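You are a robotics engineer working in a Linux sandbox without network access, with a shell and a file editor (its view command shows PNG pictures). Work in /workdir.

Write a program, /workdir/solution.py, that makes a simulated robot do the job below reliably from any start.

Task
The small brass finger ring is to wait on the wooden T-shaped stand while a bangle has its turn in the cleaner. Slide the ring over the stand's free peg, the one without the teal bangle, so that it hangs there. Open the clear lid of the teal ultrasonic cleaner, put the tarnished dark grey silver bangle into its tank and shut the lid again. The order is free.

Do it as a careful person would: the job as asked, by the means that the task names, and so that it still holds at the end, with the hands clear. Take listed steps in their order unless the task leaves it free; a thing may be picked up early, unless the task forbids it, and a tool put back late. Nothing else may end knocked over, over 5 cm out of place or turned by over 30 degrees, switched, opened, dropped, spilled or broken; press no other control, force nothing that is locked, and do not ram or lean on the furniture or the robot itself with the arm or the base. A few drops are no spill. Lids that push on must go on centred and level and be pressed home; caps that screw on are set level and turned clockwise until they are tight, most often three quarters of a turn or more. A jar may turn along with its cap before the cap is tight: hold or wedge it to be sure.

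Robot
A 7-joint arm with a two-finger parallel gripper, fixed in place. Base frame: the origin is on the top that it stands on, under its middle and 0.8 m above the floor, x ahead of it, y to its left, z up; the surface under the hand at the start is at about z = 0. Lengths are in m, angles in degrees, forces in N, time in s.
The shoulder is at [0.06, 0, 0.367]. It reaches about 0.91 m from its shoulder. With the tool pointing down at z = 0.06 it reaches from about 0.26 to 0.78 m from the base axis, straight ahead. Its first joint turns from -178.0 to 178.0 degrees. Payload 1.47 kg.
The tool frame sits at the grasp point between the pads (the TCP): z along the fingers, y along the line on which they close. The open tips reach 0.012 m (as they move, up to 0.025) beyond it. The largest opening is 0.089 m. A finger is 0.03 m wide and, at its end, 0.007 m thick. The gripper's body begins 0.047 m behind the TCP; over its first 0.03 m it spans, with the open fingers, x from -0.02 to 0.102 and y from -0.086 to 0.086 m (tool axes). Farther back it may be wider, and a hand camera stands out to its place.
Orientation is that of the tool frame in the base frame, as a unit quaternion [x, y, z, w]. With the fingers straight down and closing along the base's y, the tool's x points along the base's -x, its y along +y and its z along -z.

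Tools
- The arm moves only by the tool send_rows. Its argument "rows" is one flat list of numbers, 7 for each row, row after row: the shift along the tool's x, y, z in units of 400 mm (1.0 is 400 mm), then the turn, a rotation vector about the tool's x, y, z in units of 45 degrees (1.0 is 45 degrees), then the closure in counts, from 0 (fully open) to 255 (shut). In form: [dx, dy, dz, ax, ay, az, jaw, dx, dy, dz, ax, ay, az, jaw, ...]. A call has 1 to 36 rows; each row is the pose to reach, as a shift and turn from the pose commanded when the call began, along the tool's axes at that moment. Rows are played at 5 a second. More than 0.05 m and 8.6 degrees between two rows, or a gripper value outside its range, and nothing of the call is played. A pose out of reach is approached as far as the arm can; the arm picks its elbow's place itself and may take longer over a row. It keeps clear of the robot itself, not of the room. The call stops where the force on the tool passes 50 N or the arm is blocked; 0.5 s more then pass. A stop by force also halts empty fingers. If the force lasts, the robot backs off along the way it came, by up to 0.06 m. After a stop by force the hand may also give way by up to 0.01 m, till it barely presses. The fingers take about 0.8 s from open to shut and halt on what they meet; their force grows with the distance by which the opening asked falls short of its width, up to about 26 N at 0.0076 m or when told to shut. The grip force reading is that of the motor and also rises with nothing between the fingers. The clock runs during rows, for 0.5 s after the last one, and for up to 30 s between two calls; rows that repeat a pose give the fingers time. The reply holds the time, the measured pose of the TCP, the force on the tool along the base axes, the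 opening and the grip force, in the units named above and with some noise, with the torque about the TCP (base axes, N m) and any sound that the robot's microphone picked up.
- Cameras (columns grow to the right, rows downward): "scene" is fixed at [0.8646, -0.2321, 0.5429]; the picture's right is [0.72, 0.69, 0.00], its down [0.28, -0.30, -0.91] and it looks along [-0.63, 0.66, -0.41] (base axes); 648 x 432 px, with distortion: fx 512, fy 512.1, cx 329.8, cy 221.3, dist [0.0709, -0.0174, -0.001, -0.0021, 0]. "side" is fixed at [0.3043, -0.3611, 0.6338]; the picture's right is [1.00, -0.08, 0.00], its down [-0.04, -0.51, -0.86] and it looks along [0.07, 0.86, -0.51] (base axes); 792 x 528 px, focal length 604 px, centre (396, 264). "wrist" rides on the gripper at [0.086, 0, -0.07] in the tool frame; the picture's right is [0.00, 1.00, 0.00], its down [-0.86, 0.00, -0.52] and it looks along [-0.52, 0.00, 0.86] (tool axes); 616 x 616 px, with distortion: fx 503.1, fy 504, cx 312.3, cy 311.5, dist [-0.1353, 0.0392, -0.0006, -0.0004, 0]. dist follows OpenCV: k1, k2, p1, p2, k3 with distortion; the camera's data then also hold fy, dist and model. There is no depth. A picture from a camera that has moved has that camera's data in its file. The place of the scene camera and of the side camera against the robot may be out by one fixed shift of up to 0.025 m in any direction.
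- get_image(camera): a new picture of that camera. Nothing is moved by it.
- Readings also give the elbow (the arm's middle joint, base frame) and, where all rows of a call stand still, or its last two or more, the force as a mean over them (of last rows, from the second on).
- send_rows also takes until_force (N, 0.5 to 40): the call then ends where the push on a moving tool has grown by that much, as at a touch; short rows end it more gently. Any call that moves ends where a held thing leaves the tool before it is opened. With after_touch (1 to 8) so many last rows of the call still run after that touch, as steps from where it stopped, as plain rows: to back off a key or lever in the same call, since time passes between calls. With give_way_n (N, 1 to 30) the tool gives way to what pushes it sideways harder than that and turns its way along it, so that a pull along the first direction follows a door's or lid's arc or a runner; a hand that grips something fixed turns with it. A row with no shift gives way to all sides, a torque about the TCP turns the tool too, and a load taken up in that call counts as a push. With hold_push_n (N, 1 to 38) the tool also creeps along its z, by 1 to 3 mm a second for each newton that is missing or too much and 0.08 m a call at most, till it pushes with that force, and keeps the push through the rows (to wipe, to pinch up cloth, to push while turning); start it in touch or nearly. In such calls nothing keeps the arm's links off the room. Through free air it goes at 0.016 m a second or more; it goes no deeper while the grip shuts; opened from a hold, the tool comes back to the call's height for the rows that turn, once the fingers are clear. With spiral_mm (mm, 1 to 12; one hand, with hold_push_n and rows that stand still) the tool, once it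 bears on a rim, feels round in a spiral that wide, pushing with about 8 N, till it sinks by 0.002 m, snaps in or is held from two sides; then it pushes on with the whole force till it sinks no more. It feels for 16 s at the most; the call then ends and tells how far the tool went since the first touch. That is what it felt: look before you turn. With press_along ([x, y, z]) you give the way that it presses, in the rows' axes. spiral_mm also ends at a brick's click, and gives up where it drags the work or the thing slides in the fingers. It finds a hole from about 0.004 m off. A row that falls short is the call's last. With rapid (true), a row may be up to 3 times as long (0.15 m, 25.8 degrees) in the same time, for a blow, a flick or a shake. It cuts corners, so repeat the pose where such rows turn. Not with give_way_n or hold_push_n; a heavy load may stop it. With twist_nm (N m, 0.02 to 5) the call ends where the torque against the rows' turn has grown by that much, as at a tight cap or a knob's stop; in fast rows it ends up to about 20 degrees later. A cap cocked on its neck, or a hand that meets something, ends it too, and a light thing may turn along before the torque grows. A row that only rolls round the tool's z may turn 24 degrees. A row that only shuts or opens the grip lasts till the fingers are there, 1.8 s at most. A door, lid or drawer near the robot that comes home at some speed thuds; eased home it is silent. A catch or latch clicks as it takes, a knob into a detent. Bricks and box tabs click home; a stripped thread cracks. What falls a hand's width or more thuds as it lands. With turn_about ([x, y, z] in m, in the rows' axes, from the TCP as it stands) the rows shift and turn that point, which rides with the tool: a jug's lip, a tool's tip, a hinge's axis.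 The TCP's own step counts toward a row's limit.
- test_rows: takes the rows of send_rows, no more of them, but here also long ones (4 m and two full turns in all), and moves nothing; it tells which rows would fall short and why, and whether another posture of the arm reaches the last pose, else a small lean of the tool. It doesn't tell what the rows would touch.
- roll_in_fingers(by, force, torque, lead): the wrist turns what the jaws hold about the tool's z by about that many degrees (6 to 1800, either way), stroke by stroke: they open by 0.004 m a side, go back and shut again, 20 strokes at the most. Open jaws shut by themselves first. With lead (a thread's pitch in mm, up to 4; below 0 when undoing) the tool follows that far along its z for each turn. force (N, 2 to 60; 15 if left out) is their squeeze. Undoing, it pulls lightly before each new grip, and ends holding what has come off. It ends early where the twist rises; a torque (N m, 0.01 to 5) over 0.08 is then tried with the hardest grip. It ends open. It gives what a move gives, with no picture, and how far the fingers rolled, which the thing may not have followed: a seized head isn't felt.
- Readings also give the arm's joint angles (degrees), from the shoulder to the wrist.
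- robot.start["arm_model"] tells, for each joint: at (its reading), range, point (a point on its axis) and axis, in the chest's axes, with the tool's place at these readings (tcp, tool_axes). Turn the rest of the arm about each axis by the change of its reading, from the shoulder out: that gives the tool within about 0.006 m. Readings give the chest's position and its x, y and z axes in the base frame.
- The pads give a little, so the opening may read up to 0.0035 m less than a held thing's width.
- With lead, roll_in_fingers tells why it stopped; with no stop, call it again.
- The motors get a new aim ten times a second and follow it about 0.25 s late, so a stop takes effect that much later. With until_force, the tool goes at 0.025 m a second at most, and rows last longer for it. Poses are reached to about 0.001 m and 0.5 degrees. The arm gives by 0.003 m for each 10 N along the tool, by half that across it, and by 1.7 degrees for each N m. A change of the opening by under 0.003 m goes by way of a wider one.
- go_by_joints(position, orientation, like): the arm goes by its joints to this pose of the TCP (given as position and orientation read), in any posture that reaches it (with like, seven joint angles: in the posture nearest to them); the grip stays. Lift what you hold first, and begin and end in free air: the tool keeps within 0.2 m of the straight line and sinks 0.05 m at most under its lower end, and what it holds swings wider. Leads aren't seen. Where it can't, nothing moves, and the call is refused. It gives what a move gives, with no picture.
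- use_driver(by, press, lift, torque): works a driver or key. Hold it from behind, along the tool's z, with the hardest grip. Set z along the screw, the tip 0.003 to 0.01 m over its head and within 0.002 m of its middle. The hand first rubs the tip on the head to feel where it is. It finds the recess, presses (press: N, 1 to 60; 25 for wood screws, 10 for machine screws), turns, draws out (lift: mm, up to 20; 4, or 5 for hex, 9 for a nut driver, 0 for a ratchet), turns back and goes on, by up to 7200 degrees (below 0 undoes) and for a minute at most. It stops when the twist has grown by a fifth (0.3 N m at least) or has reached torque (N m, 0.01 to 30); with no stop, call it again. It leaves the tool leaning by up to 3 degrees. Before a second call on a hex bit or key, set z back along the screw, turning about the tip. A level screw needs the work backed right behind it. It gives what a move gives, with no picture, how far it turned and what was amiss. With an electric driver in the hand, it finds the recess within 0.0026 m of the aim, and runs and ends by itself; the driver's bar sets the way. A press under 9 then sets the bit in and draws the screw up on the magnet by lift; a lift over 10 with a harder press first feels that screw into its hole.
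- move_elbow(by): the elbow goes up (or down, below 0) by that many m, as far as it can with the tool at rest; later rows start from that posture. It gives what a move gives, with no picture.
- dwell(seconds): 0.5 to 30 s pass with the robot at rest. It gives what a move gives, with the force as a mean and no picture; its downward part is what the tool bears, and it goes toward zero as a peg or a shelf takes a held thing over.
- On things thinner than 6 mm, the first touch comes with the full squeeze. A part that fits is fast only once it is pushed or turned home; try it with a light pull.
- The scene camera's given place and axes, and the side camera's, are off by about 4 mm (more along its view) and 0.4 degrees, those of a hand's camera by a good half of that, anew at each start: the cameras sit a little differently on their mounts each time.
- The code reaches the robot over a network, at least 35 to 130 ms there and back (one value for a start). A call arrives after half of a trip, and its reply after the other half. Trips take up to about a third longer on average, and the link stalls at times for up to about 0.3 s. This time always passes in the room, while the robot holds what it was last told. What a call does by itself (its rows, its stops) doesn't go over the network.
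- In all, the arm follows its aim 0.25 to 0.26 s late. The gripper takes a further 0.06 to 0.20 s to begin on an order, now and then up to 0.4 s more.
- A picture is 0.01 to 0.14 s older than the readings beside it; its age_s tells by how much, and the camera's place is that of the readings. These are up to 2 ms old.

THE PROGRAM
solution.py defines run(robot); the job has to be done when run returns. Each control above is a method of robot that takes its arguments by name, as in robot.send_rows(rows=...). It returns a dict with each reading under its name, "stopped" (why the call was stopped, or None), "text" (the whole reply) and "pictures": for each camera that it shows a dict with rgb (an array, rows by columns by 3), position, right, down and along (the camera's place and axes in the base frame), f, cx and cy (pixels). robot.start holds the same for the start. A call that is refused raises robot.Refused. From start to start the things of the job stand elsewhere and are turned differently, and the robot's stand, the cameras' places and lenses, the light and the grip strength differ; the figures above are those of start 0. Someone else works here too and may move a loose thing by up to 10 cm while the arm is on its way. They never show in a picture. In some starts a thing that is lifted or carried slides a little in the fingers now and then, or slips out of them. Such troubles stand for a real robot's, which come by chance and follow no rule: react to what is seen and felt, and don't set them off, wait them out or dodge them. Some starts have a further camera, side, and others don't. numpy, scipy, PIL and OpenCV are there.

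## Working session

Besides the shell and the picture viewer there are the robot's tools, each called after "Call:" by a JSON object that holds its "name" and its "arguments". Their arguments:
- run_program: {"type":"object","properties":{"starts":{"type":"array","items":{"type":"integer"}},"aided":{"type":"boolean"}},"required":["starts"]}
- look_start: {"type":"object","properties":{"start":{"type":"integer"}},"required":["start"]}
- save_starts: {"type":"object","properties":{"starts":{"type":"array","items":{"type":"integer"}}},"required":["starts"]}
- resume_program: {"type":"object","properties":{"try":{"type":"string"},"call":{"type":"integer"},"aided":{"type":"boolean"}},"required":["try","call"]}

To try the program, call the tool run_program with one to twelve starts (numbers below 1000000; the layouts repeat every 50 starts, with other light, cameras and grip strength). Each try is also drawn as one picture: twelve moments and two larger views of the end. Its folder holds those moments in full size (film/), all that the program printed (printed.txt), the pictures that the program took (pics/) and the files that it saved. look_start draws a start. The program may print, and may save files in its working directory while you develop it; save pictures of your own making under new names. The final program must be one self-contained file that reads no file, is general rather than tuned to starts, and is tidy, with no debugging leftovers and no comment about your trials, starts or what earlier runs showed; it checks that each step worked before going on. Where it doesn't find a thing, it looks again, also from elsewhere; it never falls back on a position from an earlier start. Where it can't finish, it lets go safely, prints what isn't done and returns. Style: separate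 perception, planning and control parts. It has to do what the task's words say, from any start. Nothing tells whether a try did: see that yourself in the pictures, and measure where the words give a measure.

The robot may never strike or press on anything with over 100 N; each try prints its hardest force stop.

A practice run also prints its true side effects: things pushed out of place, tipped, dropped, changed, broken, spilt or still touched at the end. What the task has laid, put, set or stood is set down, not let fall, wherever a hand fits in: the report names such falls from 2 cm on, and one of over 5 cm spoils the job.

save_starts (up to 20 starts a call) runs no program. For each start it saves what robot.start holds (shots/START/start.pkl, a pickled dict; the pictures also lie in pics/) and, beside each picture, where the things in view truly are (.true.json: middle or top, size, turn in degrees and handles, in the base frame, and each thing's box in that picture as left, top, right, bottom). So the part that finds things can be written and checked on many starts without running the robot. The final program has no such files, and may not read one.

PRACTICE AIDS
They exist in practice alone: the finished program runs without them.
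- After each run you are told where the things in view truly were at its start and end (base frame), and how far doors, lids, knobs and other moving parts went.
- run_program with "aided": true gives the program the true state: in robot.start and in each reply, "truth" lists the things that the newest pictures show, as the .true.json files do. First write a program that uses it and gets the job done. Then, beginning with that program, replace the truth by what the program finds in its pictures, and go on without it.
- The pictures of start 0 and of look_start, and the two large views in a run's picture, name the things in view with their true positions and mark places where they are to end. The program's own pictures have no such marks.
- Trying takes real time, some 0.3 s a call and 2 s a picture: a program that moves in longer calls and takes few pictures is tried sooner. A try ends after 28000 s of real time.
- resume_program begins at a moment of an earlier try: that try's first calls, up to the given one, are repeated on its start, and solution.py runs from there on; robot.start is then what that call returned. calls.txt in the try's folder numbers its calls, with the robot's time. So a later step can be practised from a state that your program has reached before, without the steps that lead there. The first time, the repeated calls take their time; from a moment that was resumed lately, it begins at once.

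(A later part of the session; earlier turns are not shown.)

```bash
cd /workdir; cat dev/e3.py; cat dev/e4.py; cat dev/m_stand.py dev/m_finger.py; cat runs/006_start0/printed.txt | cut -c1-220 | head -120
```

```text
def jaw(g): return float(np.clip(255*(1-g/0.0889),0,255))
def tip(g): return np.sqrt(0.055**2-((g-0.018)/2)**2)-0.0299
def truth(a,name,cam='side'):
    o=a.snap(cam,name)
    for t in o['truth']:
        if t['name']==name: print('   TRUTH',{k:v for k,v in t.items() if k in('name','centre','now','tilt','yaw')})
def run(robot):
    a=Arm(robot)
    hinge=np.array([0.56,0.424,0.095]); X=np.array([1.,0,0])
    def lid(th,rho,beta,n=0):
        th,beta=np.radians([th,beta]); r=np.array([0,-np.cos(th),np.sin(th)]); nn=np.array([0,np.sin(th),np.cos(th)])
        R=frame(-r*np.cos(beta)+X*np.sin(beta),X)
        return hinge+r*(rho+0.016*abs(np.sin(beta)))+nn*n-R[:,2]*0.025,R
    p,R=lid(0,0.17,10)
    a.joints(p+[0,0,0.12],R,[0,30,0,130,90,85,-80])
    a.move(p,R,jaw(0.022))
    a.move(*lid(0,0.145,10),step=0.005)
    a.snap(tag='before lid')
    a.move(*lid(0,0.129,10),step=0.003)
    a.grip(jaw(0.012)); print(a.o['finger_gap'])
    a.snap(tag='at lid')
    def arc(t0,t1):
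        n=int(abs(t1-t0)/2)
        L=[lid(t,np.interp(t,[8,24],[0.129,0.118]),np.interp(t,[20,90],[10,25])) for t in np.linspace(t0,t1,n+1)[1:]]
        o=a.play(L+[L[-1]]*2); print(t1,o['text'].replace('\n','; ')[:330],np.round(a.p-a.cp,4)); truth(a,"cleaner's lid",'scene')
    for t0,t1 in((0,10),(10,30),(30,60),(60,80),(80,90),(90,98)): arc(t0,t1)
    a.snap(tag='open')
    a.grip(jaw(0.025)); truth(a,"cleaner's lid")
    a.move(*lid(98,0.17,25),step=0.01); truth(a,"cleaner's lid")
    a.move(a.cp+[-0.05,-0.15,0.05])
    F=frame([0,0,-1],[0,-1,0])
    a.joints([0.461,0.187,0.2],F,[25,10,0,120,0,50,115]); truth(a,"cleaner's lid")
    a.move([0.461,0.187,0.04],F,jaw(0.083)); a.snap(tag='bangle')
    z=tip(0.067)+0.0005
    a.move([0.461,0.187,z],F,step=0.004)
    a.grip(jaw(0.058)); print(a.o['text'].replace('\n','; ')[:330]); a.snap(tag='bangle held')
    a.move([0.461,0.187,0.14],step=0.02); truth(a,'grimy silver bangle'); a.snap(tag='bangle held')
    a.move([0.56,0.36,0.14],step=0.02); a.snap(tag='over tank')
    a.move([0.56,0.36,0.07],step=0.01); a.snap(tag='in tank'); a.snap('side')
    a.move([0.56,0.36,0.045],step=0.003,until_force=4); print(a.o['text'].replace('\n','; ')[:330]); truth(a,'grimy silver bangle','wrist')
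    a.move(a.p+[0,0,0.002]);a.grip(jaw(0.076));print(a.o['text'].replace('\n','; ')[:330])
    a.move([0.56,0.36,0.16],step=0.01); truth(a,'grimy silver bangle','wrist')
    a.move([0.56,0.33,0.32])
    p,R=lid(98,0.19,25); a.joints(p+[0,-0.1,0.02],R,[35,20,0,90,20,70,20]); a.move(p,R,jaw(0.025))
    a.move(*lid(100,0.15,25),step=0.01);a.move(*lid(100,0.118,25),step=0.005); a.grip(jaw(0.012))
    for t0,t1 in((100,80),(80,30),(30,8),(8,0)): arc(t0,t1)
    a.grip(jaw(0.022)); a.move(*lid(0,0.19,10),step=0.01); truth(a,"cleaner's lid")
    a.move(a.cp+[0,0,0.15])
    G=frame([0,0,-1],[0.7,0.7,0])
    a.joints([0.384,0.232,0.25],G,[35,0,0,140,0,40,-10])
    a.move([0.384,0.232,0.045],G,jaw(0.04)); a.snap(tag='ring')
    a.move([0.384,0.232,0.020],G,step=0.002,until_force=3); print(a.o['text'].replace('\n','; ')[:330])
    z=a.p[2]+tip(0.024)-tip(0.04)+0.0007
    a.move([0.384,0.232,z]); a.grip(jaw(0.015)); print(a.o['text'].replace('\n','; ')[:330]); a.snap(tag='ring held')
    a.move([0.384,0.232,0.1],step=0.02); truth(a,'grimy brass ring','wrist')
    H=frame([0,1,0],[0,0,1])
    a.move([0.43,0.25,0.2]); a.move([0.447,0.30,0.22],H); truth(a,'grimy brass ring','wrist')
    for y,z in((0.35,0.219),(0.365,0.219)):
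        a.move([0.447,y,z],step=0.004); truth(a,'grimy brass ring','wrist')
    e=a.p-a.cp
    for y,z in((0.378,0.2185),(0.388,0.213),(0.410,0.213),(0.410,0.210)):
        a.move(np.array([0.447,y,z])-e,step=0.002); truth(a,'grimy brass ring','wrist')
    a.grip(jaw(0.04)); truth(a,'grimy brass ring','wrist')
    a.move([0.447,0.33,0.215],step=0.01); truth(a,'grimy brass ring','wrist')
    a.save()
def jaw(g): return float(np.clip(255*(1-g/0.0889),0,255))
def tip(g): return np.sqrt(0.055**2-((g-0.018)/2)**2)-0.0299
def truth(a,name,cam='wrist'):
    o=a.snap(cam,name)
    for t in o['truth']:
        if t['name']==name:
            print('   TRUTH',{k:v for k,v in t.items() if k in('centre','now','tilt','yaw')},'in tool',np.round(a.R.T@(t['centre']-a.p),4)); return np.array(t['centre'])
def st(a,s): o=a.o; print('  ',s,o['position'],o['wrist_force'],o.get('mean force'),o['finger_gap'],o['grip_force'],o['stopped'])
def run(robot):
    a=Arm(robot); N='grimy brass ring'
    G=frame([0,0,-1],[0.7,0.7,0]); H=frame([0,1,0],[0,0,1])
    c=np.array([0.384,0.232,0.002])
    a.joints([0.384,0.232,0.25],G,[35,0,0,140,0,40,-10])
    for h,g1,two in ((0,0.020,0),(0,0.014,0),(0,0.0,0),(-0.001,0.014,0),(0.0005,0.014,0),(0,0.014,1)):
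        print('=====',h,g1,two)
        a.move(c*[1,1,0]+[0,0,0.035],G,jaw(0.032),step=0.02); c=truth(a,N)
        a.move(c*[1,1,0]+[0,0,0.020],G,step=0.002,until_force=3,settle=0); st(a,'touch')
        if h: a.move(a.p+[0,0,h]); st(a,'adj')
        if two:
            a.grip(jaw(0.020)); st(a,'grip')
            a.move(a.p+[0,0,0.004]); st(a,'lift')
        a.grip(jaw(g1)); st(a,'grip'); a.snap(tag='gripped')
        a.move(a.p+[0,0,0.03],step=0.005); st(a,'lift'); truth(a,N)
        if a.o['finger_gap']>0.021:
            p=a.p.copy()
            a.move([0.44,0.25,0.16],step=0.02); a.move([0.44,0.28,0.2],H); st(a,'level'); truth(a,N)
            a.move([0.44,0.25,0.16],G); a.move(p,step=0.02); truth(a,N)
            a.move(p*[1,1,0]+[0,0,0.02],step=0.003,until_force=3,settle=0); st(a,'down')
        a.grip(jaw(0.032))
    a.save()
import sys,pickle; sys.path.insert(0,'dev')
from vis import *; from sheet import sheet
mt=np.load('dev/mount0.npy')
A=pickle.load(open('runs/003_start0/log.pkl','rb'));B=pickle.load(open('runs/004_start0/log.pkl','rb'))
views=[View(l['pic'],mt) for l in [A[6],A[7],A[11],A[12],A[15],B[10],B[11],B[12],B[15],B[16],B[17],B[18]]]
names='bx cx rx ry rz bw by0 by1 bh cw cy0 cy1 cz0 cz1 pw py0 py1 px pz ky kz ty tz r'.split()
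x0=[0.390,0.395,0,0.002,0,0.075,0.3975,0.4825,0.014,0.075,0.455,0.473,0.202,0.224,0.009,0.455,0.471,0.052,0.213,0.411,0.213,0.402,0.219,0.003]
def build(x):
    bx,cx,rx,ry,rz,bw,by0,by1,bh,cw,cy0,cy1,cz0,cz1,pw,py0,py1,px,pz,ky,kz,ty,tz,r=x
    P=[box(cx-cw,cx+cw,cy0,cy1,cz0,cz1),box(cx-pw,cx+pw,py0,py1,bh,cz0)]
    for s in(-1,1): P+=[rod([cx+s*px,cy0,pz],[cx+s*px,ky,kz],r),rod([cx+s*px,ky,kz],[cx+s*px,ty,tz],r)]
    c=np.array([cx,0.46,0.213]);R=Rot.from_rotvec([0,ry*10,rz*10]).as_matrix()
    P=[(p-c)@R.T+c for p in P]+[box(bx-bw,bx+bw,by0,by1,0,bh)]
    return [(P,'warm')]
mask=lambda uv:~((uv[:,1]>395)&((uv[:,0]<125)|(uv[:,0]>468)))
x,r=fit(views,build,x0,(10,6,4,3,2,2),mask)
print(dict(zip(names,np.round(x*1000,1).tolist())),len(r),np.median(abs(r)))
ims=[draw(views[k],build(x)) for k in (3,4,7)]
views=[View(l['pic'],mt) for l in [A[4],A[5],A[7],A[8],A[9],A[10],B[11],B[13],B[14],B[15],B[18],B[19]]]
names='cx cy a b e z tw ty0 ty1 tz0 tz1 dw dy0 dy1 dz0 dz1'.split()
x0=[0.56,0.36,0.074,0.05,0.0045,0.092,0.018,0.280,0.297,0.093,0.097,0.018,0.272,0.288,0.034,0.034]
def build(x):
    cx,cy,a,b,e,z,tw,ty0,ty1,tz0,tz1,dw,dy0,dy1,dz0,dz1=x
    t=(np.arange(64)+.5)*2*np.pi/64; c,s=np.cos(t),np.sin(t); k=2/(e*1000)
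    rim=np.c_[cx+a*np.sign(c)*abs(c)**k,cy+b*np.sign(s)*abs(s)**k,z+0*t]
    disp=np.array([[cx+s*dw,y,z] for s in(-1,1) for y,z in((dy0,dz0),(dy1,dz1))])
    return [([rim],'grey'),([box(cx-tw,cx+tw,ty0,ty1,tz0,tz1)],'light'),([disp],'dark')]
x,r=fit(views[:-2],build,x0,(8,6,4,3,2,2),mask)
print(dict(zip(names,np.round(x*1000,1).tolist())),len(r),np.median(abs(r)))
ims+=[draw(views[k],build(x)) for k in (3,5,7,8,10,11)]
sheet(ims,3,'v/a.jpg')
import sys,pickle; sys.path.insert(0,'dev')
from vis import *; from sheet import sheet
mt=np.load('dev/mount0.npy'); mt=(mt+np.load('dev/mount1.npy'))/2
A=pickle.load(open('runs/003_start0/log.pkl','rb'));B=pickle.load(open('runs/004_start0/log.pkl','rb'))
CR=Rot.from_matrix(np.array([[0,1,0],[-0.856,0,-0.517],[-0.517,0,0.856]]).T).as_matrix()
def tv(l):
    p=dict(l['pic']); p.update(position=np.array([0.086,0,-0.07]),right=CR[:,0],down=CR[:,1],along=CR[:,2]); return View(p,mt)
def slab(w,y0,y1,z0,z1,r):
    t=np.radians([0,22.5,45,67.5,90]); xs=w-r+r*np.cos(t); zs=z1-r+r*np.sin(t)
    xz=[(s*x,z) for s in(-1,1) for x,z in list(zip(xs,zs))+[(w,z0)]]
    return np.array([(x,y,z) for x,z in xz for y in(y0,y1)])
names='dx dy pw py pz pr fw fy0 fy1 fz fr bw by bz'.split()
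x0=[0,0,0.015,0,-0.001,0.003,0.016,0.002,0.007,0,0.003,0.016,0.012,-0.012]
def builder(gap):
  def build(x):
    dx,dy,pw,py,pz,pr,fw,fy0,fy1,fz,fr,bw,by,bz=x
    tip=np.sqrt(0.055**2-((gap-0.018)/2)**2)-0.0299
    P=[slab(pw,py,0.003,-0.038,pz,pr),slab(fw,fy0,fy1,-0.039,fz,fr),slab(bw,0.004,by,-0.045,bz,0.001)]
    return [([(p+[0,gap/2,tip])*[1,s,1]+[dx,dy,0] for p in P for s in(-1,1)],'dark')]
  return build
mask=lambda uv:uv[:,1]<585
ims=[]
for ls in ([A[0],A[1],A[3],B[17],B[7]],[A[20]],[A[24]]):
    views=[tv(l) for l in ls]; b=builder(ls[0]['gap'])
    x,r=fit(views,b,x0,(10,6,4,3,2,2),mask,prior=1e-4)
    print(ls[0]['gap'],dict(zip(names,np.round(x*1000,2).tolist())),len(r),np.median(abs(r)))
    if len(ls)>1: x0=x
    for v in views[:2]:
        v.raw=(255*(v.raw/255)**.6).astype(np.uint8); ims.append(draw(v,b(x0),3)[1150:])
sheet(ims[1:],1,'v/a.jpg')
joints [0.384 0.232 0.25 ] err [0.0002 0.0004 0.    ] [35.9, -7.3, -0.3, 138.5, 0.0, 49.0, -9.4] [0.0742, 0.009, 0.6653] 3.3
===== 0 0.02 0
   TRUTH {'centre': [0.384, 0.232, 0.002], 'yaw': 72.0, 'tilt': 0} in tool [-0.      0.0011  0.034 ]
STOP stopped in row 7: the force on the tool changed by as much as was asked; the commanded pose now lies on the row's line, as far along as the tool got
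   touch [0.3847, 0.2327, 0.025] [1.4, -0.2, -0.2] None 0.0328 0.3 stopped in row 7: the force on the tool changed by as much as was asked; the commanded pose now lies on the row's line, as far along as the tool got
   grip [0.384, 0.2319, 0.0252] [-0.5, 0.5, 0.1] [0.28, -0.02, 0.6] 0.0241 10.2 None
   lift [0.3834, 0.233, 0.0547] [-0.7, 0.6, -0.3] [0.02, 0.34, -0.14] 0.0241 9.8 None
   TRUTH {'centre': [0.383, 0.232, 0.031], 'yaw': 72.0, 'tilt': 0} in tool [-0.001   0.0005  0.0237]
   level [0.4391, 0.2804, 0.1998] [0.0, -0.4, -0.8] [-0.18, 0.31, 0.43] 0.0241 9.7 None
   TRUTH {'centre': [0.439, 0.304, 0.198], 'yaw': 179.0, 'tilt': 90} in tool [-0.0017 -0.0001  0.0236]
   TRUTH {'centre': [0.38, 0.232, 0.033], 'yaw': 72.0, 'tilt': 0} in tool [-0.0012 -0.0003  0.0234]
STOP stopped in row 12: the force on the tool changed by as much as was asked; the commanded pose now lies on the row's line, as far along as the tool got
   down [0.3832, 0.2327, 0.0253] [0.3, -0.5, 1.6] None 0.0241 10.1 stopped in row 12: the force on the tool changed by as much as was asked; the commanded pose now lies on the row's line, as far along as the tool got
===== 0 0.014 0
   TRUTH {'centre': [0.382, 0.231, 0.002], 'yaw': 72.0, 'tilt': 0} in tool [-0.0014 -0.0007  0.0327]
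STOP stopped in row 7: the force on the tool changed by as much as was asked; the commanded pose now lies on the row's line, as far along as the tool got
   touch [0.3817, 0.2307, 0.025] [-0.2, -0.2, 0.5] None 0.0325 0.0 stopped in row 7: the force on the tool changed by as much as was asked; the commanded pose now lies on the row's line, as far along as the tool got
   grip [0.3816, 0.2309, 0.0254] [0.0, 0.4, 1.1] [-0.41, 0.45, 1.23] 0.0241 22.1 None
   lift [0.3823, 0.2313, 0.055] [-0.3, 0.4, 0.4] [-0.14, 0.1, -0.06] 0.0241 21.9 None
   TRUTH {'centre': [0.383, 0.231, 0.032], 'yaw': 72.0, 'tilt': 0} in tool [0.0003 0.0006 0.023 ]
   level [0.4404, 0.2815, 0.199] [-0.5, -0.2, -0.6] [0.04, 0.11, 0.02] 0.0241 22.4 None
   TRUTH {'centre': [0.441, 0.305, 0.199], 'yaw': -179.0, 'tilt': 90} in tool [-0.      0.0006  0.0235]
   TRUTH {'centre': [0.381, 0.231, 0.032], 'yaw': 72.0, 'tilt': 1} in tool [-0.0002 -0.0002  0.0229]
STOP stopped in row 11: the force on the tool changed by as much as was asked; the commanded pose now lies on the row's line, as far along as the tool got
   down [0.3827, 0.2315, 0.0253] [-0.7, 0.3, 0.1] None 0.0241 22.3 stopped in row 11: the force on the tool changed by as much as was asked; the commanded pose now lies on the row's line, as far along as the tool got
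===== 0 0.0 0
   TRUTH {'centre': [0.383, 0.231, 0.002], 'yaw': 72.0, 'tilt': 0} in tool [0.0006 0.0014 0.0331]
STOP stopped in row 8: the force on the tool changed by as much as was asked; the commanded pose now lies on the row's line, as far along as the tool got
   touch [0.3829, 0.2313, 0.0248] [0.3, -0.6, 0.4] None 0.0318 0.5 stopped in row 8: the force on the tool changed by as much as was asked; the commanded pose now lies on the row's line, as far along as the tool got
   grip [0.3831, 0.2313, 0.0252] [0.7, -1.1, 1.2] [0.11, -0.35, 0.84] 0.024 25.8 None
   lift [0.3837, 0.2309, 0.0548] [-0.2, -1.0, -0.4] [0.09, -0.19, -0.16] 0.024 26.3 None
   TRUTH {'centre': [0.384, 0.231, 0.032], 'yaw': 72.0, 'tilt': 1} in tool [0.0003 0.0002 0.0228]
   level [0.4405, 0.2802, 0.2011] [-0.7, 0.6, -0.4] [0.24, 0.07, 0.31] 0.024 26.1 None
   TRUTH {'centre': [0.44, 0.303, 0.201], 'yaw': 179.0, 'tilt': 90} in tool [-0.0001 -0.0005  0.0228]
   TRUTH {'centre': [0.385, 0.229, 0.031], 'yaw': 72.0, 'tilt': 1} in tool [ 0.     -0.0003  0.0234]
STOP stopped in row 12: the force on the tool changed by as much as was asked; the commanded pose now lies on the row's line, as far along as the tool got
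   down [0.3849, 0.2313, 0.0253] [-0.4, 0.5, 0.0] None 0.024 25.7 stopped in row 12: the force on the tool changed by as much as was asked; the commanded pose now lies on the row's line, as far along as the tool got
===== -0.001 0.014 0
   TRUTH {'centre': [0.384, 0.231, 0.002], 'yaw': 72.0, 'tilt': 0} in tool [0.0017 0.001  0.032 ]
STOP stopped in row 7: the force on the tool changed by as much as was asked; the commanded pose now lies on the row's line, as far along as the tool got
   touch [0.3823, 0.2303, 0.0251] [0.3, 0.9, -0.6] None 0.0321 0.1 stopped in row 7: the force on the tool changed by as much as was asked; the commanded pose now lies on the row's line, as far along as the tool got
   adj [0.3823, 0.2302, 0.025] [-0.9, -0.8, 2.7] [-0.64, -0.41, 2.78] 0.0321 0.1 None
   grip [0.3828, 0.2304, 0.0254] [-1.7, -0.4, 4.5] [-1.11, -0.8, 5.05] 0.0238 24.0 None
   lift [0.3834, 0.2305, 0.0545] [0.5, 0.2, 0.4] [0.03, -0.05, -0.19] 0.0238 24.0 None
   TRUTH {'centre': [0.385, 0.232, 0.031], 'yaw': 73.0, 'tilt': 0} in tool [0.0022 0.0001 0.0235]
   level [0.4403, 0.2789, 0.2004] [-0.6, -0.1, 0.1] [0.03, -0.03, 0.32] 0.0238 23.9 None
   TRUTH {'centre': [0.44, 0.302, 0.202], 'yaw': -180.0, 'tilt': 90} in tool [ 0.0015 -0.0003  0.0231]
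   TRUTH {'centre': [0.385, 0.232, 0.03], 'yaw': 73.0, 'tilt': 0} in tool [0.0018 0.0002 0.0236]
STOP stopped in row 12: the force on the tool changed by as much as was asked; the commanded pose now lies on the row's line, as far along as the tool got
   down [0.3831, 0.2302, 0.0253] [-0.1, -0.2, -0.1] None 0.0238 23.5 stopped in row 12: the force on the tool changed by as much as was asked; the commanded pose now lies on the row's line, as far along as the tool got
===== 0.0005 0.014 0
   TRUTH {'centre': [0.384, 0.231, 0.002], 'yaw': 73.0, 'tilt': 0} in tool [ 0.0001 -0.0007  0.0337]
STOP stopped in row 7: the force on the tool changed by as much as was asked; the commanded pose now lies on the row's line, as far along as the tool got
   touch [0.3841, 0.2322, 0.025] [-0.1, -0.1, 1.0] None 0.0321 0.1 stopped in row 7: the force on the tool changed by as much as was asked; the commanded pose now lies on the row's line, as far along as the tool got
   adj [0.3842, 0.2322, 0.025] [0.0, -0.1, 0.9] [-0.08, -0.08, 0.15] 0.0321 0.0 None
   grip [0.3845, 0.2323, 0.0255] [-0.4, 0.2, 0.2] [0.0, 0.06, 0.82] 0.0235 22.9 None
   lift [0.3848, 0.2318, 0.0552] [-0.1, 0.0, 0.1] [-0.03, 0.09, -0.39] 0.0235 23.0 None
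   TRUTH {'centre': [0.384, 0.231, 0.032], 'yaw': 73.0, 'tilt': 1} in tool [-0.001  -0.      0.0232]
   level [0.4401, 0.2792, 0.1996] [0.4, 0.5, -0.7] [0.2, 0.18, 0.14] 0.0235 23.0 None
   TRUTH {'centre': [0.44, 0.303, 0.199], 'yaw': -179.0, 'tilt': 90} in tool [-0.0006  0.0001  0.0238]
   TRUTH {'centre': [0.384, 0.23, 0.031], 'yaw': 73.0, 'tilt': 1} in tool [-0.0011  0.0001  0.0237]
STOP stopped in row 12: the force on the tool changed by as much as was asked; the commanded pose now lies on the row's line, as far along as the tool got
   down [0.3858, 0.2298, 0.0253] [-0.3, -0.2, 0.7] None 0.0235 23.7 stopped in row 12: the force on the tool changed by as much as was asked; the commanded pose now lies on the row's line, as far along as the tool got
===== 0 0.014 1
   TRUTH {'centre': [0.385, 0.229, 0.002], 'yaw': 74.0, 'tilt': 0} in tool [-0.0006  0.0032  0.0322]
STOP stopped in row 8: the force on the tool changed by as much as was asked; the commanded pose now lies on the row's line, as far along as the tool got
   touch [0.3838, 0.231, 0.0249] [0.5, -0.2, -0.5] None 0.032 0.0 stopped in row 8: the force on the tool changed by as much as was asked; the commanded pose now lies on the row's line, as far along as the tool got
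   grip [0.3832, 0.2304, 0.0252] [0.0, 0.9, -0.9] [0.01, -0.14, 0.98] 0.0236 10.4 None
   lift [0.3831, 0.2307, 0.029] [-0.6, 0.6, -0.9] [-0.03, 0.37, 0.3] 0.0236 10.6 None
   grip [0.3831, 0.2307, 0.0289] [-0.6, 0.6, -1.0] [-0.26, -0.04, -0.01] 0.0236 24.6 None
   lift [0.3833, 0.2302, 0.0592] [0.2, -0.8, 0.4] [-0.19, 0.0, 0.01] 0.0236 24.9 None
   TRUTH {'centre': [0.383, 0.23, 0.036], 'yaw': 74.0, 'tilt': 0} in tool [-0.0003 -0.0001  0.0232]
   level [0.4398, 0.2793, 0.2001] [-0.3, 0.6, -0.1] [0.0, 0.21, -0.16] 0.0236 25.2 None
   TRUTH {'centre': [0.44, 0.303, 0.199], 'yaw': -180.0, 'tilt': 90} in tool [-0.001   0.0002  0.0237]
   TRUTH {'centre': [0.383, 0.228, 0.036], 'yaw': 74.0, 'tilt': 1} in tool [-0.0014  0.0003  0.0229]
STOP stopped in row 14: the force on the tool changed by as much as was asked; the commanded pose now lies on the row's line, as far along as the tool got
   down [0.3826, 0.2297, 0.0252] [-1.0, 0.1, 0.7] None 0.0236 24.9 stopped in row 14: the force on the tool changed by as much as was asked; the commanded pose now lies on the row's line, as far along as the tool got
```

View /workdir/start0/pics/000_scene.png

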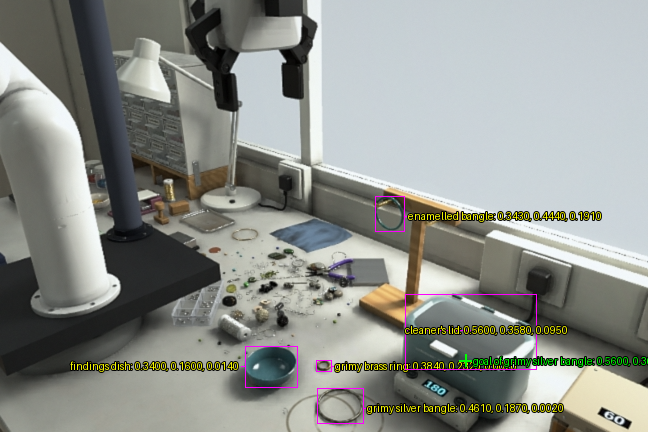

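View /workdir/start0/pics/000_side.png

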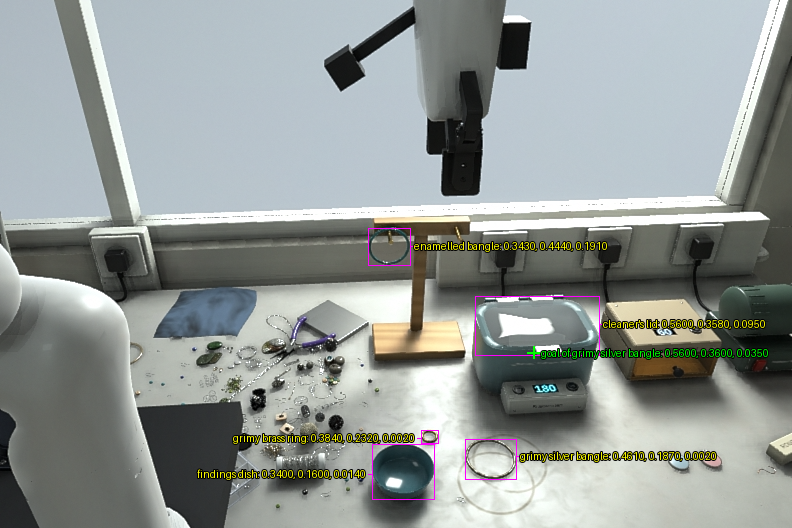

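```bash
cd /workdir; cat dev/sheet.py; cat shots/0/pics/000_wrist.true.json | head -c 3000; echo; python - <<'E'
import pickle,numpy as np
for r in ('003','004','005','006'):
    L=pickle.load(open(f'runs/{r}_start0/log.pkl','rb'))
    print(r,[(i,l['cam'][0],l['tag'][:12]) for i,l in enumerate(L)])
s=pickle.load(open('shots/0/start.pkl','rb'))
print(s.keys()); print(s['arm_model']); print({k:v for k,v in s['pictures']['wrist'].items() if k!='rgb'})
E
cat tab.py
```

```text
import sys,pickle,cv2,numpy as np
def sheet(ims,cols,out,size=None):
    if size: ims=[cv2.resize(i,None,fx=size/max(i.shape[:2]),fy=size/max(i.shape[:2]),interpolation=cv2.INTER_AREA if size<max(i.shape[:2]) else cv2.INTER_CUBIC) for i in ims]
    h=max(i.shape[0] for i in ims); w=max(i.shape[1] for i in ims); rows=-(-len(ims)//cols)
    S=np.zeros((rows*h,cols*w,3),np.uint8)
    for k,i in enumerate(ims): S[k//cols*h:k//cols*h+i.shape[0],k%cols*w:k%cols*w+i.shape[1]]=i
    cv2.imwrite(out,S,[cv2.IMWRITE_JPEG_QUALITY,92])
if __name__=='__main__':
    L=pickle.load(open(sys.argv[1]+'/log.pkl','rb')); idx=eval(sys.argv[2]); cols=int(sys.argv[3]); size=int(sys.argv[4]) if len(sys.argv)>4 else None
    ims=[]
    for k in idx:
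        im=L[k]['pic']['rgb'][:,:,::-1].copy(); cv2.putText(im,f"{k} {L[k]['tag']}",(5,20),0,0.6,(0,0,255),2); ims.append(im)
    sheet(ims,cols,'v/a.jpg',size)
{"time_s": 0.0, "things": [{"name": "grimy brass ring", "centre": [0.384, 0.232, 0.002], "size": [0.025, 0.025, 0.006], "yaw": 72.0, "tilt": 0, "foot_top_z": [-0.001, 0.005], "box": [388, 113, 412, 138]}, {"name": "right peg of the stand", "top": [0.447, 0.43, 0.215], "size": [0.006, 0.04], "yaw": 0.0}, {"name": "cleaner's lid", "centre": [0.56, 0.358, 0.095], "handles": [[0.56, 0.289, 0.095]], "moves": "turns", "axis": [-1.0, 0.0, 0.0], "pivot": [0.56, 0.424, 0.095], "now": -0.0, "shut_open": [0.0, 100.0], "box": [448, 245, 600, 394]}, {"name": "grimy silver bangle", "centre": [0.461, 0.187, 0.002], "size": [0.069, 0.069, 0.006], "yaw": -96.0, "tilt": 0, "foot_top_z": [-0.001, 0.005], "box": [319, 168, 384, 229]}, {"name": "cleaner's tank", "top": [0.56, 0.36, 0.035], "size": [0.12, 0.076], "yaw": 0.0}, {"name": "enamelled bangle", "centre": [0.343, 0.444, 0.191], "size": [0.066, 0.066, 0.006], "yaw": 0.0, "tilt": 90, "foot_top_z": [0.155, 0.226]}, {"name": "findings dish", "centre": [0.34, 0.16, 0.014], "size": [0.08, 0.078, 0.027], "yaw": 0.0, "tilt": 0, "foot_top_z": [0.0, 0.027], "box": [285, 33, 374, 125]}, {"name": "ear wire", "centre": [0.411, 0.125, 0.001], "size": [0.009, 0.013, 0.002], "yaw": 64.0, "tilt": 5, "foot_top_z": [-0.001, 0.002], "box": [287, 145, 298, 159]}]}
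003 [(0, 'w', 'first'), (1, 'w', 'ring'), (2, 'w', 'ring low'), (3, 'w', 'bangle'), (4, 'w', 'tab from lef'), (5, 'w', 'tab from lef'), (6, 'w', 'peg from abo'), (7, 'w', 'peg from abo'), (8, 'w', 'cleaner'), (9, 'w', 'cleaner'), (10, 'w', 'cleaner'), (11, 'w', 'stand'), (12, 'w', 'peg'), (13, 's', ''), (14, 's', ''), (15, 'w', 'peg oblique'), (16, 'w', 'peg oblique'), (17, 's', 'jaw0'), (18, 'w', 'jaw0'), (19, 's', 'jaw60'), (20, 'w', 'jaw60'), (21, 's', 'jaw128'), (22, 'w', 'jaw128'), (23, 's', 'jaw180'), (24, 'w', 'jaw180'), (25, 's', 'jaw220'), (26, 'w', 'jaw220'), (27, 's', 'jaw255'), (28, 'w', 'jaw255'), (29, 's', 'profile')]
004 [(0, 'w', 'calib'), (1, 'w', 'calib'), (2, 'w', 'calib'), (3, 'w', 'calib'), (4, 'w', 'calib'), (5, 'w', 'calib'), (6, 'w', 'calib'), (7, 'w', 'calib'), (8, 'w', 'calib'), (9, 'w', 'calib'), (10, 'w', 'peg from rig'), (11, 'w', 'peg from rig'), (12, 'w', 'stand top'), (13, 'w', 'tab from rig'), (14, 'w', 'tank from fr'), (15, 'w', 'both from fr'), (16, 'w', 'stand from f'), (17, 'w', 'peg side-on'), (18, 'w', 'tab side-on'), (19, 'w', 'tab side-on'), (20, 's', ''), (21, 's', '')]
005 [(0, 'w', 'before lid'), (1, 'w', 'at lid'), (2, 's', "cleaner's li"), (3, 's', "cleaner's li"), (4, 's', "cleaner's li"), (5, 's', "cleaner's li"), (6, 's', "cleaner's li"), (7, 's', "cleaner's li"), (8, 'w', 'open'), (9, 's', "cleaner's li"), (10, 's', "cleaner's li"), (11, 's', "cleaner's li"), (12, 'w', 'bangle'), (13, 'w', 'bangle held'), (14, 's', 'grimy silver'), (15, 'w', 'bangle held'), (16, 'w', 'over tank'), (17, 'w', 'in tank'), (18, 's', ''), (19, 'w', 'grimy silver'), (20, 'w', 'grimy silver'), (21, 's', "cleaner's li"), (22, 's', "cleaner's li"), (23, 's', "cleaner's li"), (24, 's', "cleaner's li"), (25, 's', "cleaner's li"), (26, 'w', 'ring'),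 (27, 'w', 'ring held'), (28, 'w', 'grimy brass '), (29, 'w', 'grimy brass '), (30, 'w', 'grimy brass '), (31, 'w', 'grimy brass '), (32, 'w', 'grimy brass '), (33, 'w', 'grimy brass '), (34, 'w', 'grimy brass '), (35, 'w', 'grimy brass '), (36, 'w', 'grimy brass '), (37, 'w', 'grimy brass ')]
006 [(0, 'w', 'grimy brass '), (1, 'w', 'gripped'), (2, 'w', 'grimy brass '), (3, 'w', 'grimy brass '), (4, 'w', 'grimy brass '), (5, 'w', 'grimy brass '), (6, 'w', 'gripped'), (7, 'w', 'grimy brass '), (8, 'w', 'grimy brass '), (9, 'w', 'grimy brass '), (10, 'w', 'grimy brass '), (11, 'w', 'gripped'), (12, 'w', 'grimy brass '), (13, 'w', 'grimy brass '), (14, 'w', 'grimy brass '), (15, 'w', 'grimy brass '), (16, 'w', 'gripped'), (17, 'w', 'grimy brass '), (18, 'w', 'grimy brass '), (19, 'w', 'grimy brass '), (20, 'w', 'grimy brass '), (21, 'w', 'gripped'), (22, 'w', 'grimy brass '), (23, 'w', 'grimy brass '), (24, 'w', 'grimy brass '), (25, 'w', 'grimy brass '), (26, 'w', 'gripped'), (27, 'w', 'grimy brass '), (28, 'w', 'grimy brass '), (29, 'w', 'grimy brass ')]
dict_keys(['stopped', 'text', 'time', 'position', 'orientation', 'wrist_force', 'torque', 'finger_gap', 'grip_force', 'joint angles', 'elbow', 'chest position', 'chest axes', 'pictures', 'arm_model'])
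{'at': [73.51, -33.5, -36.06, 120.88, -18.98, 87.41, -136.87], 'range': [[-175.0, 175.0], [-116.0, 118.0], [-175.0, 175.0], [-3.0, 181.0], [-175.0, 175.0], [-95.0, 178.0], [-175.0, 175.0]], 'point': [[0.06, 0.0, 0.0], [0.06, 0.0, 0.0], [0.0141, -0.1551, 0.2444], [0.0538, -0.1299, 0.2678], [0.3231, 0.0879, 0.3256], [0.3231, 0.0879, 0.3256], [0.3786, 0.1398, 0.2286]], 'axis': [[0.0, 0.0, 1.0], [-0.9589, 0.2839, 0.0], [-0.1567, -0.5292, 0.8339], [-0.6358, 0.7001, 0.3249], [0.7291, 0.683, -0.0451], [-0.6837, 0.7298, 0.0], [0.0, 0.0001, -1.0]], 'slides': [False, False, False, False, False, False, False], 'tcp': [0.3786, 0.1399, 0.0788], 'tool_axes': [[-1.0, 0.0001, 0.0], [0.0001, 1.0, 0.0001], [0.0, 0.0001, -1.0]]}
{'position': array([0.292 , 0.1406, 0.5164]), 'right': array([-7.e-04,  1.e+00, -9.e-04]), 'down': array([0.8562, 0.0011, 0.5166]), 'along': array([ 5.166e-01, -4.000e-04, -8.562e-01]), 'f': 503.1, 'cx': 312.3, 'cy': 311.5, 'fy': 504.0, 'dist': array([-0.1353,  0.0392, -0.0006, -0.0004,  0.    ]), 'model': 'radial', 'age_s': 0.045}
import pickle,json,glob,numpy as np,cv2
ims={'scene':[], 'side':[], 'wrist':[]}
for i in range(35):
    s=pickle.load(open(f'shots/{i}/start.pkl','rb'))
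    T={}
    for f in glob.glob(f'shots/{i}/pics/*.true.json'):
        for t in json.load(open(f))['things']: T[t['name']]=t
    P=s['pictures']
    print(i,len(P),T['grimy brass ring']['centre'][:2],T['grimy silver bangle']['centre'][:2],[ (n[:5],t['top'],t['yaw']) for n,t in T.items() if 'peg' in n],T["cleaner's lid"]['pivot'],T["cleaner's lid"]['axis'],P['scene']['position'],P['scene']['rgb'].shape,P['wrist']['rgb'].shape,P['wrist']['f'],P['side']['position'] if 'side' in P else None)
    for c in ims:
        if c in P:
            im=cv2.resize(P[c]['rgb'],(480,320) if c!='wrist' else (380,380),interpolation=cv2.INTER_AREA)[:,:,::-1].copy()
            cv2.putText(im,str(i),(5,20),0,0.7,(0,0,255),2); ims[c].append(im)
import os; os.makedirs('v',exist_ok=True)
for c in ims:
    L=ims[c][:16]
    cv2.imwrite(f'v/{c}.jpg',np.vstack([np.hstack(L[k:k+4]) for k in range(0,16,4)]))
```

```bash
cd /workdir; python dev/sheet.py runs/004_start0 "[10,11,12,13,14,15,16,17,18]" 3 616; cp v/a.jpg v/b.jpg; python dev/sheet.py runs/005_start0 "[0,8,12,13,16,19,20,26,31]" 3 616; cp v/a.jpg v/c.jpg;  python dev/sheet.py runs/006_start0 "[0,1,2,3]" 2 800
```

```text
(no output)
```

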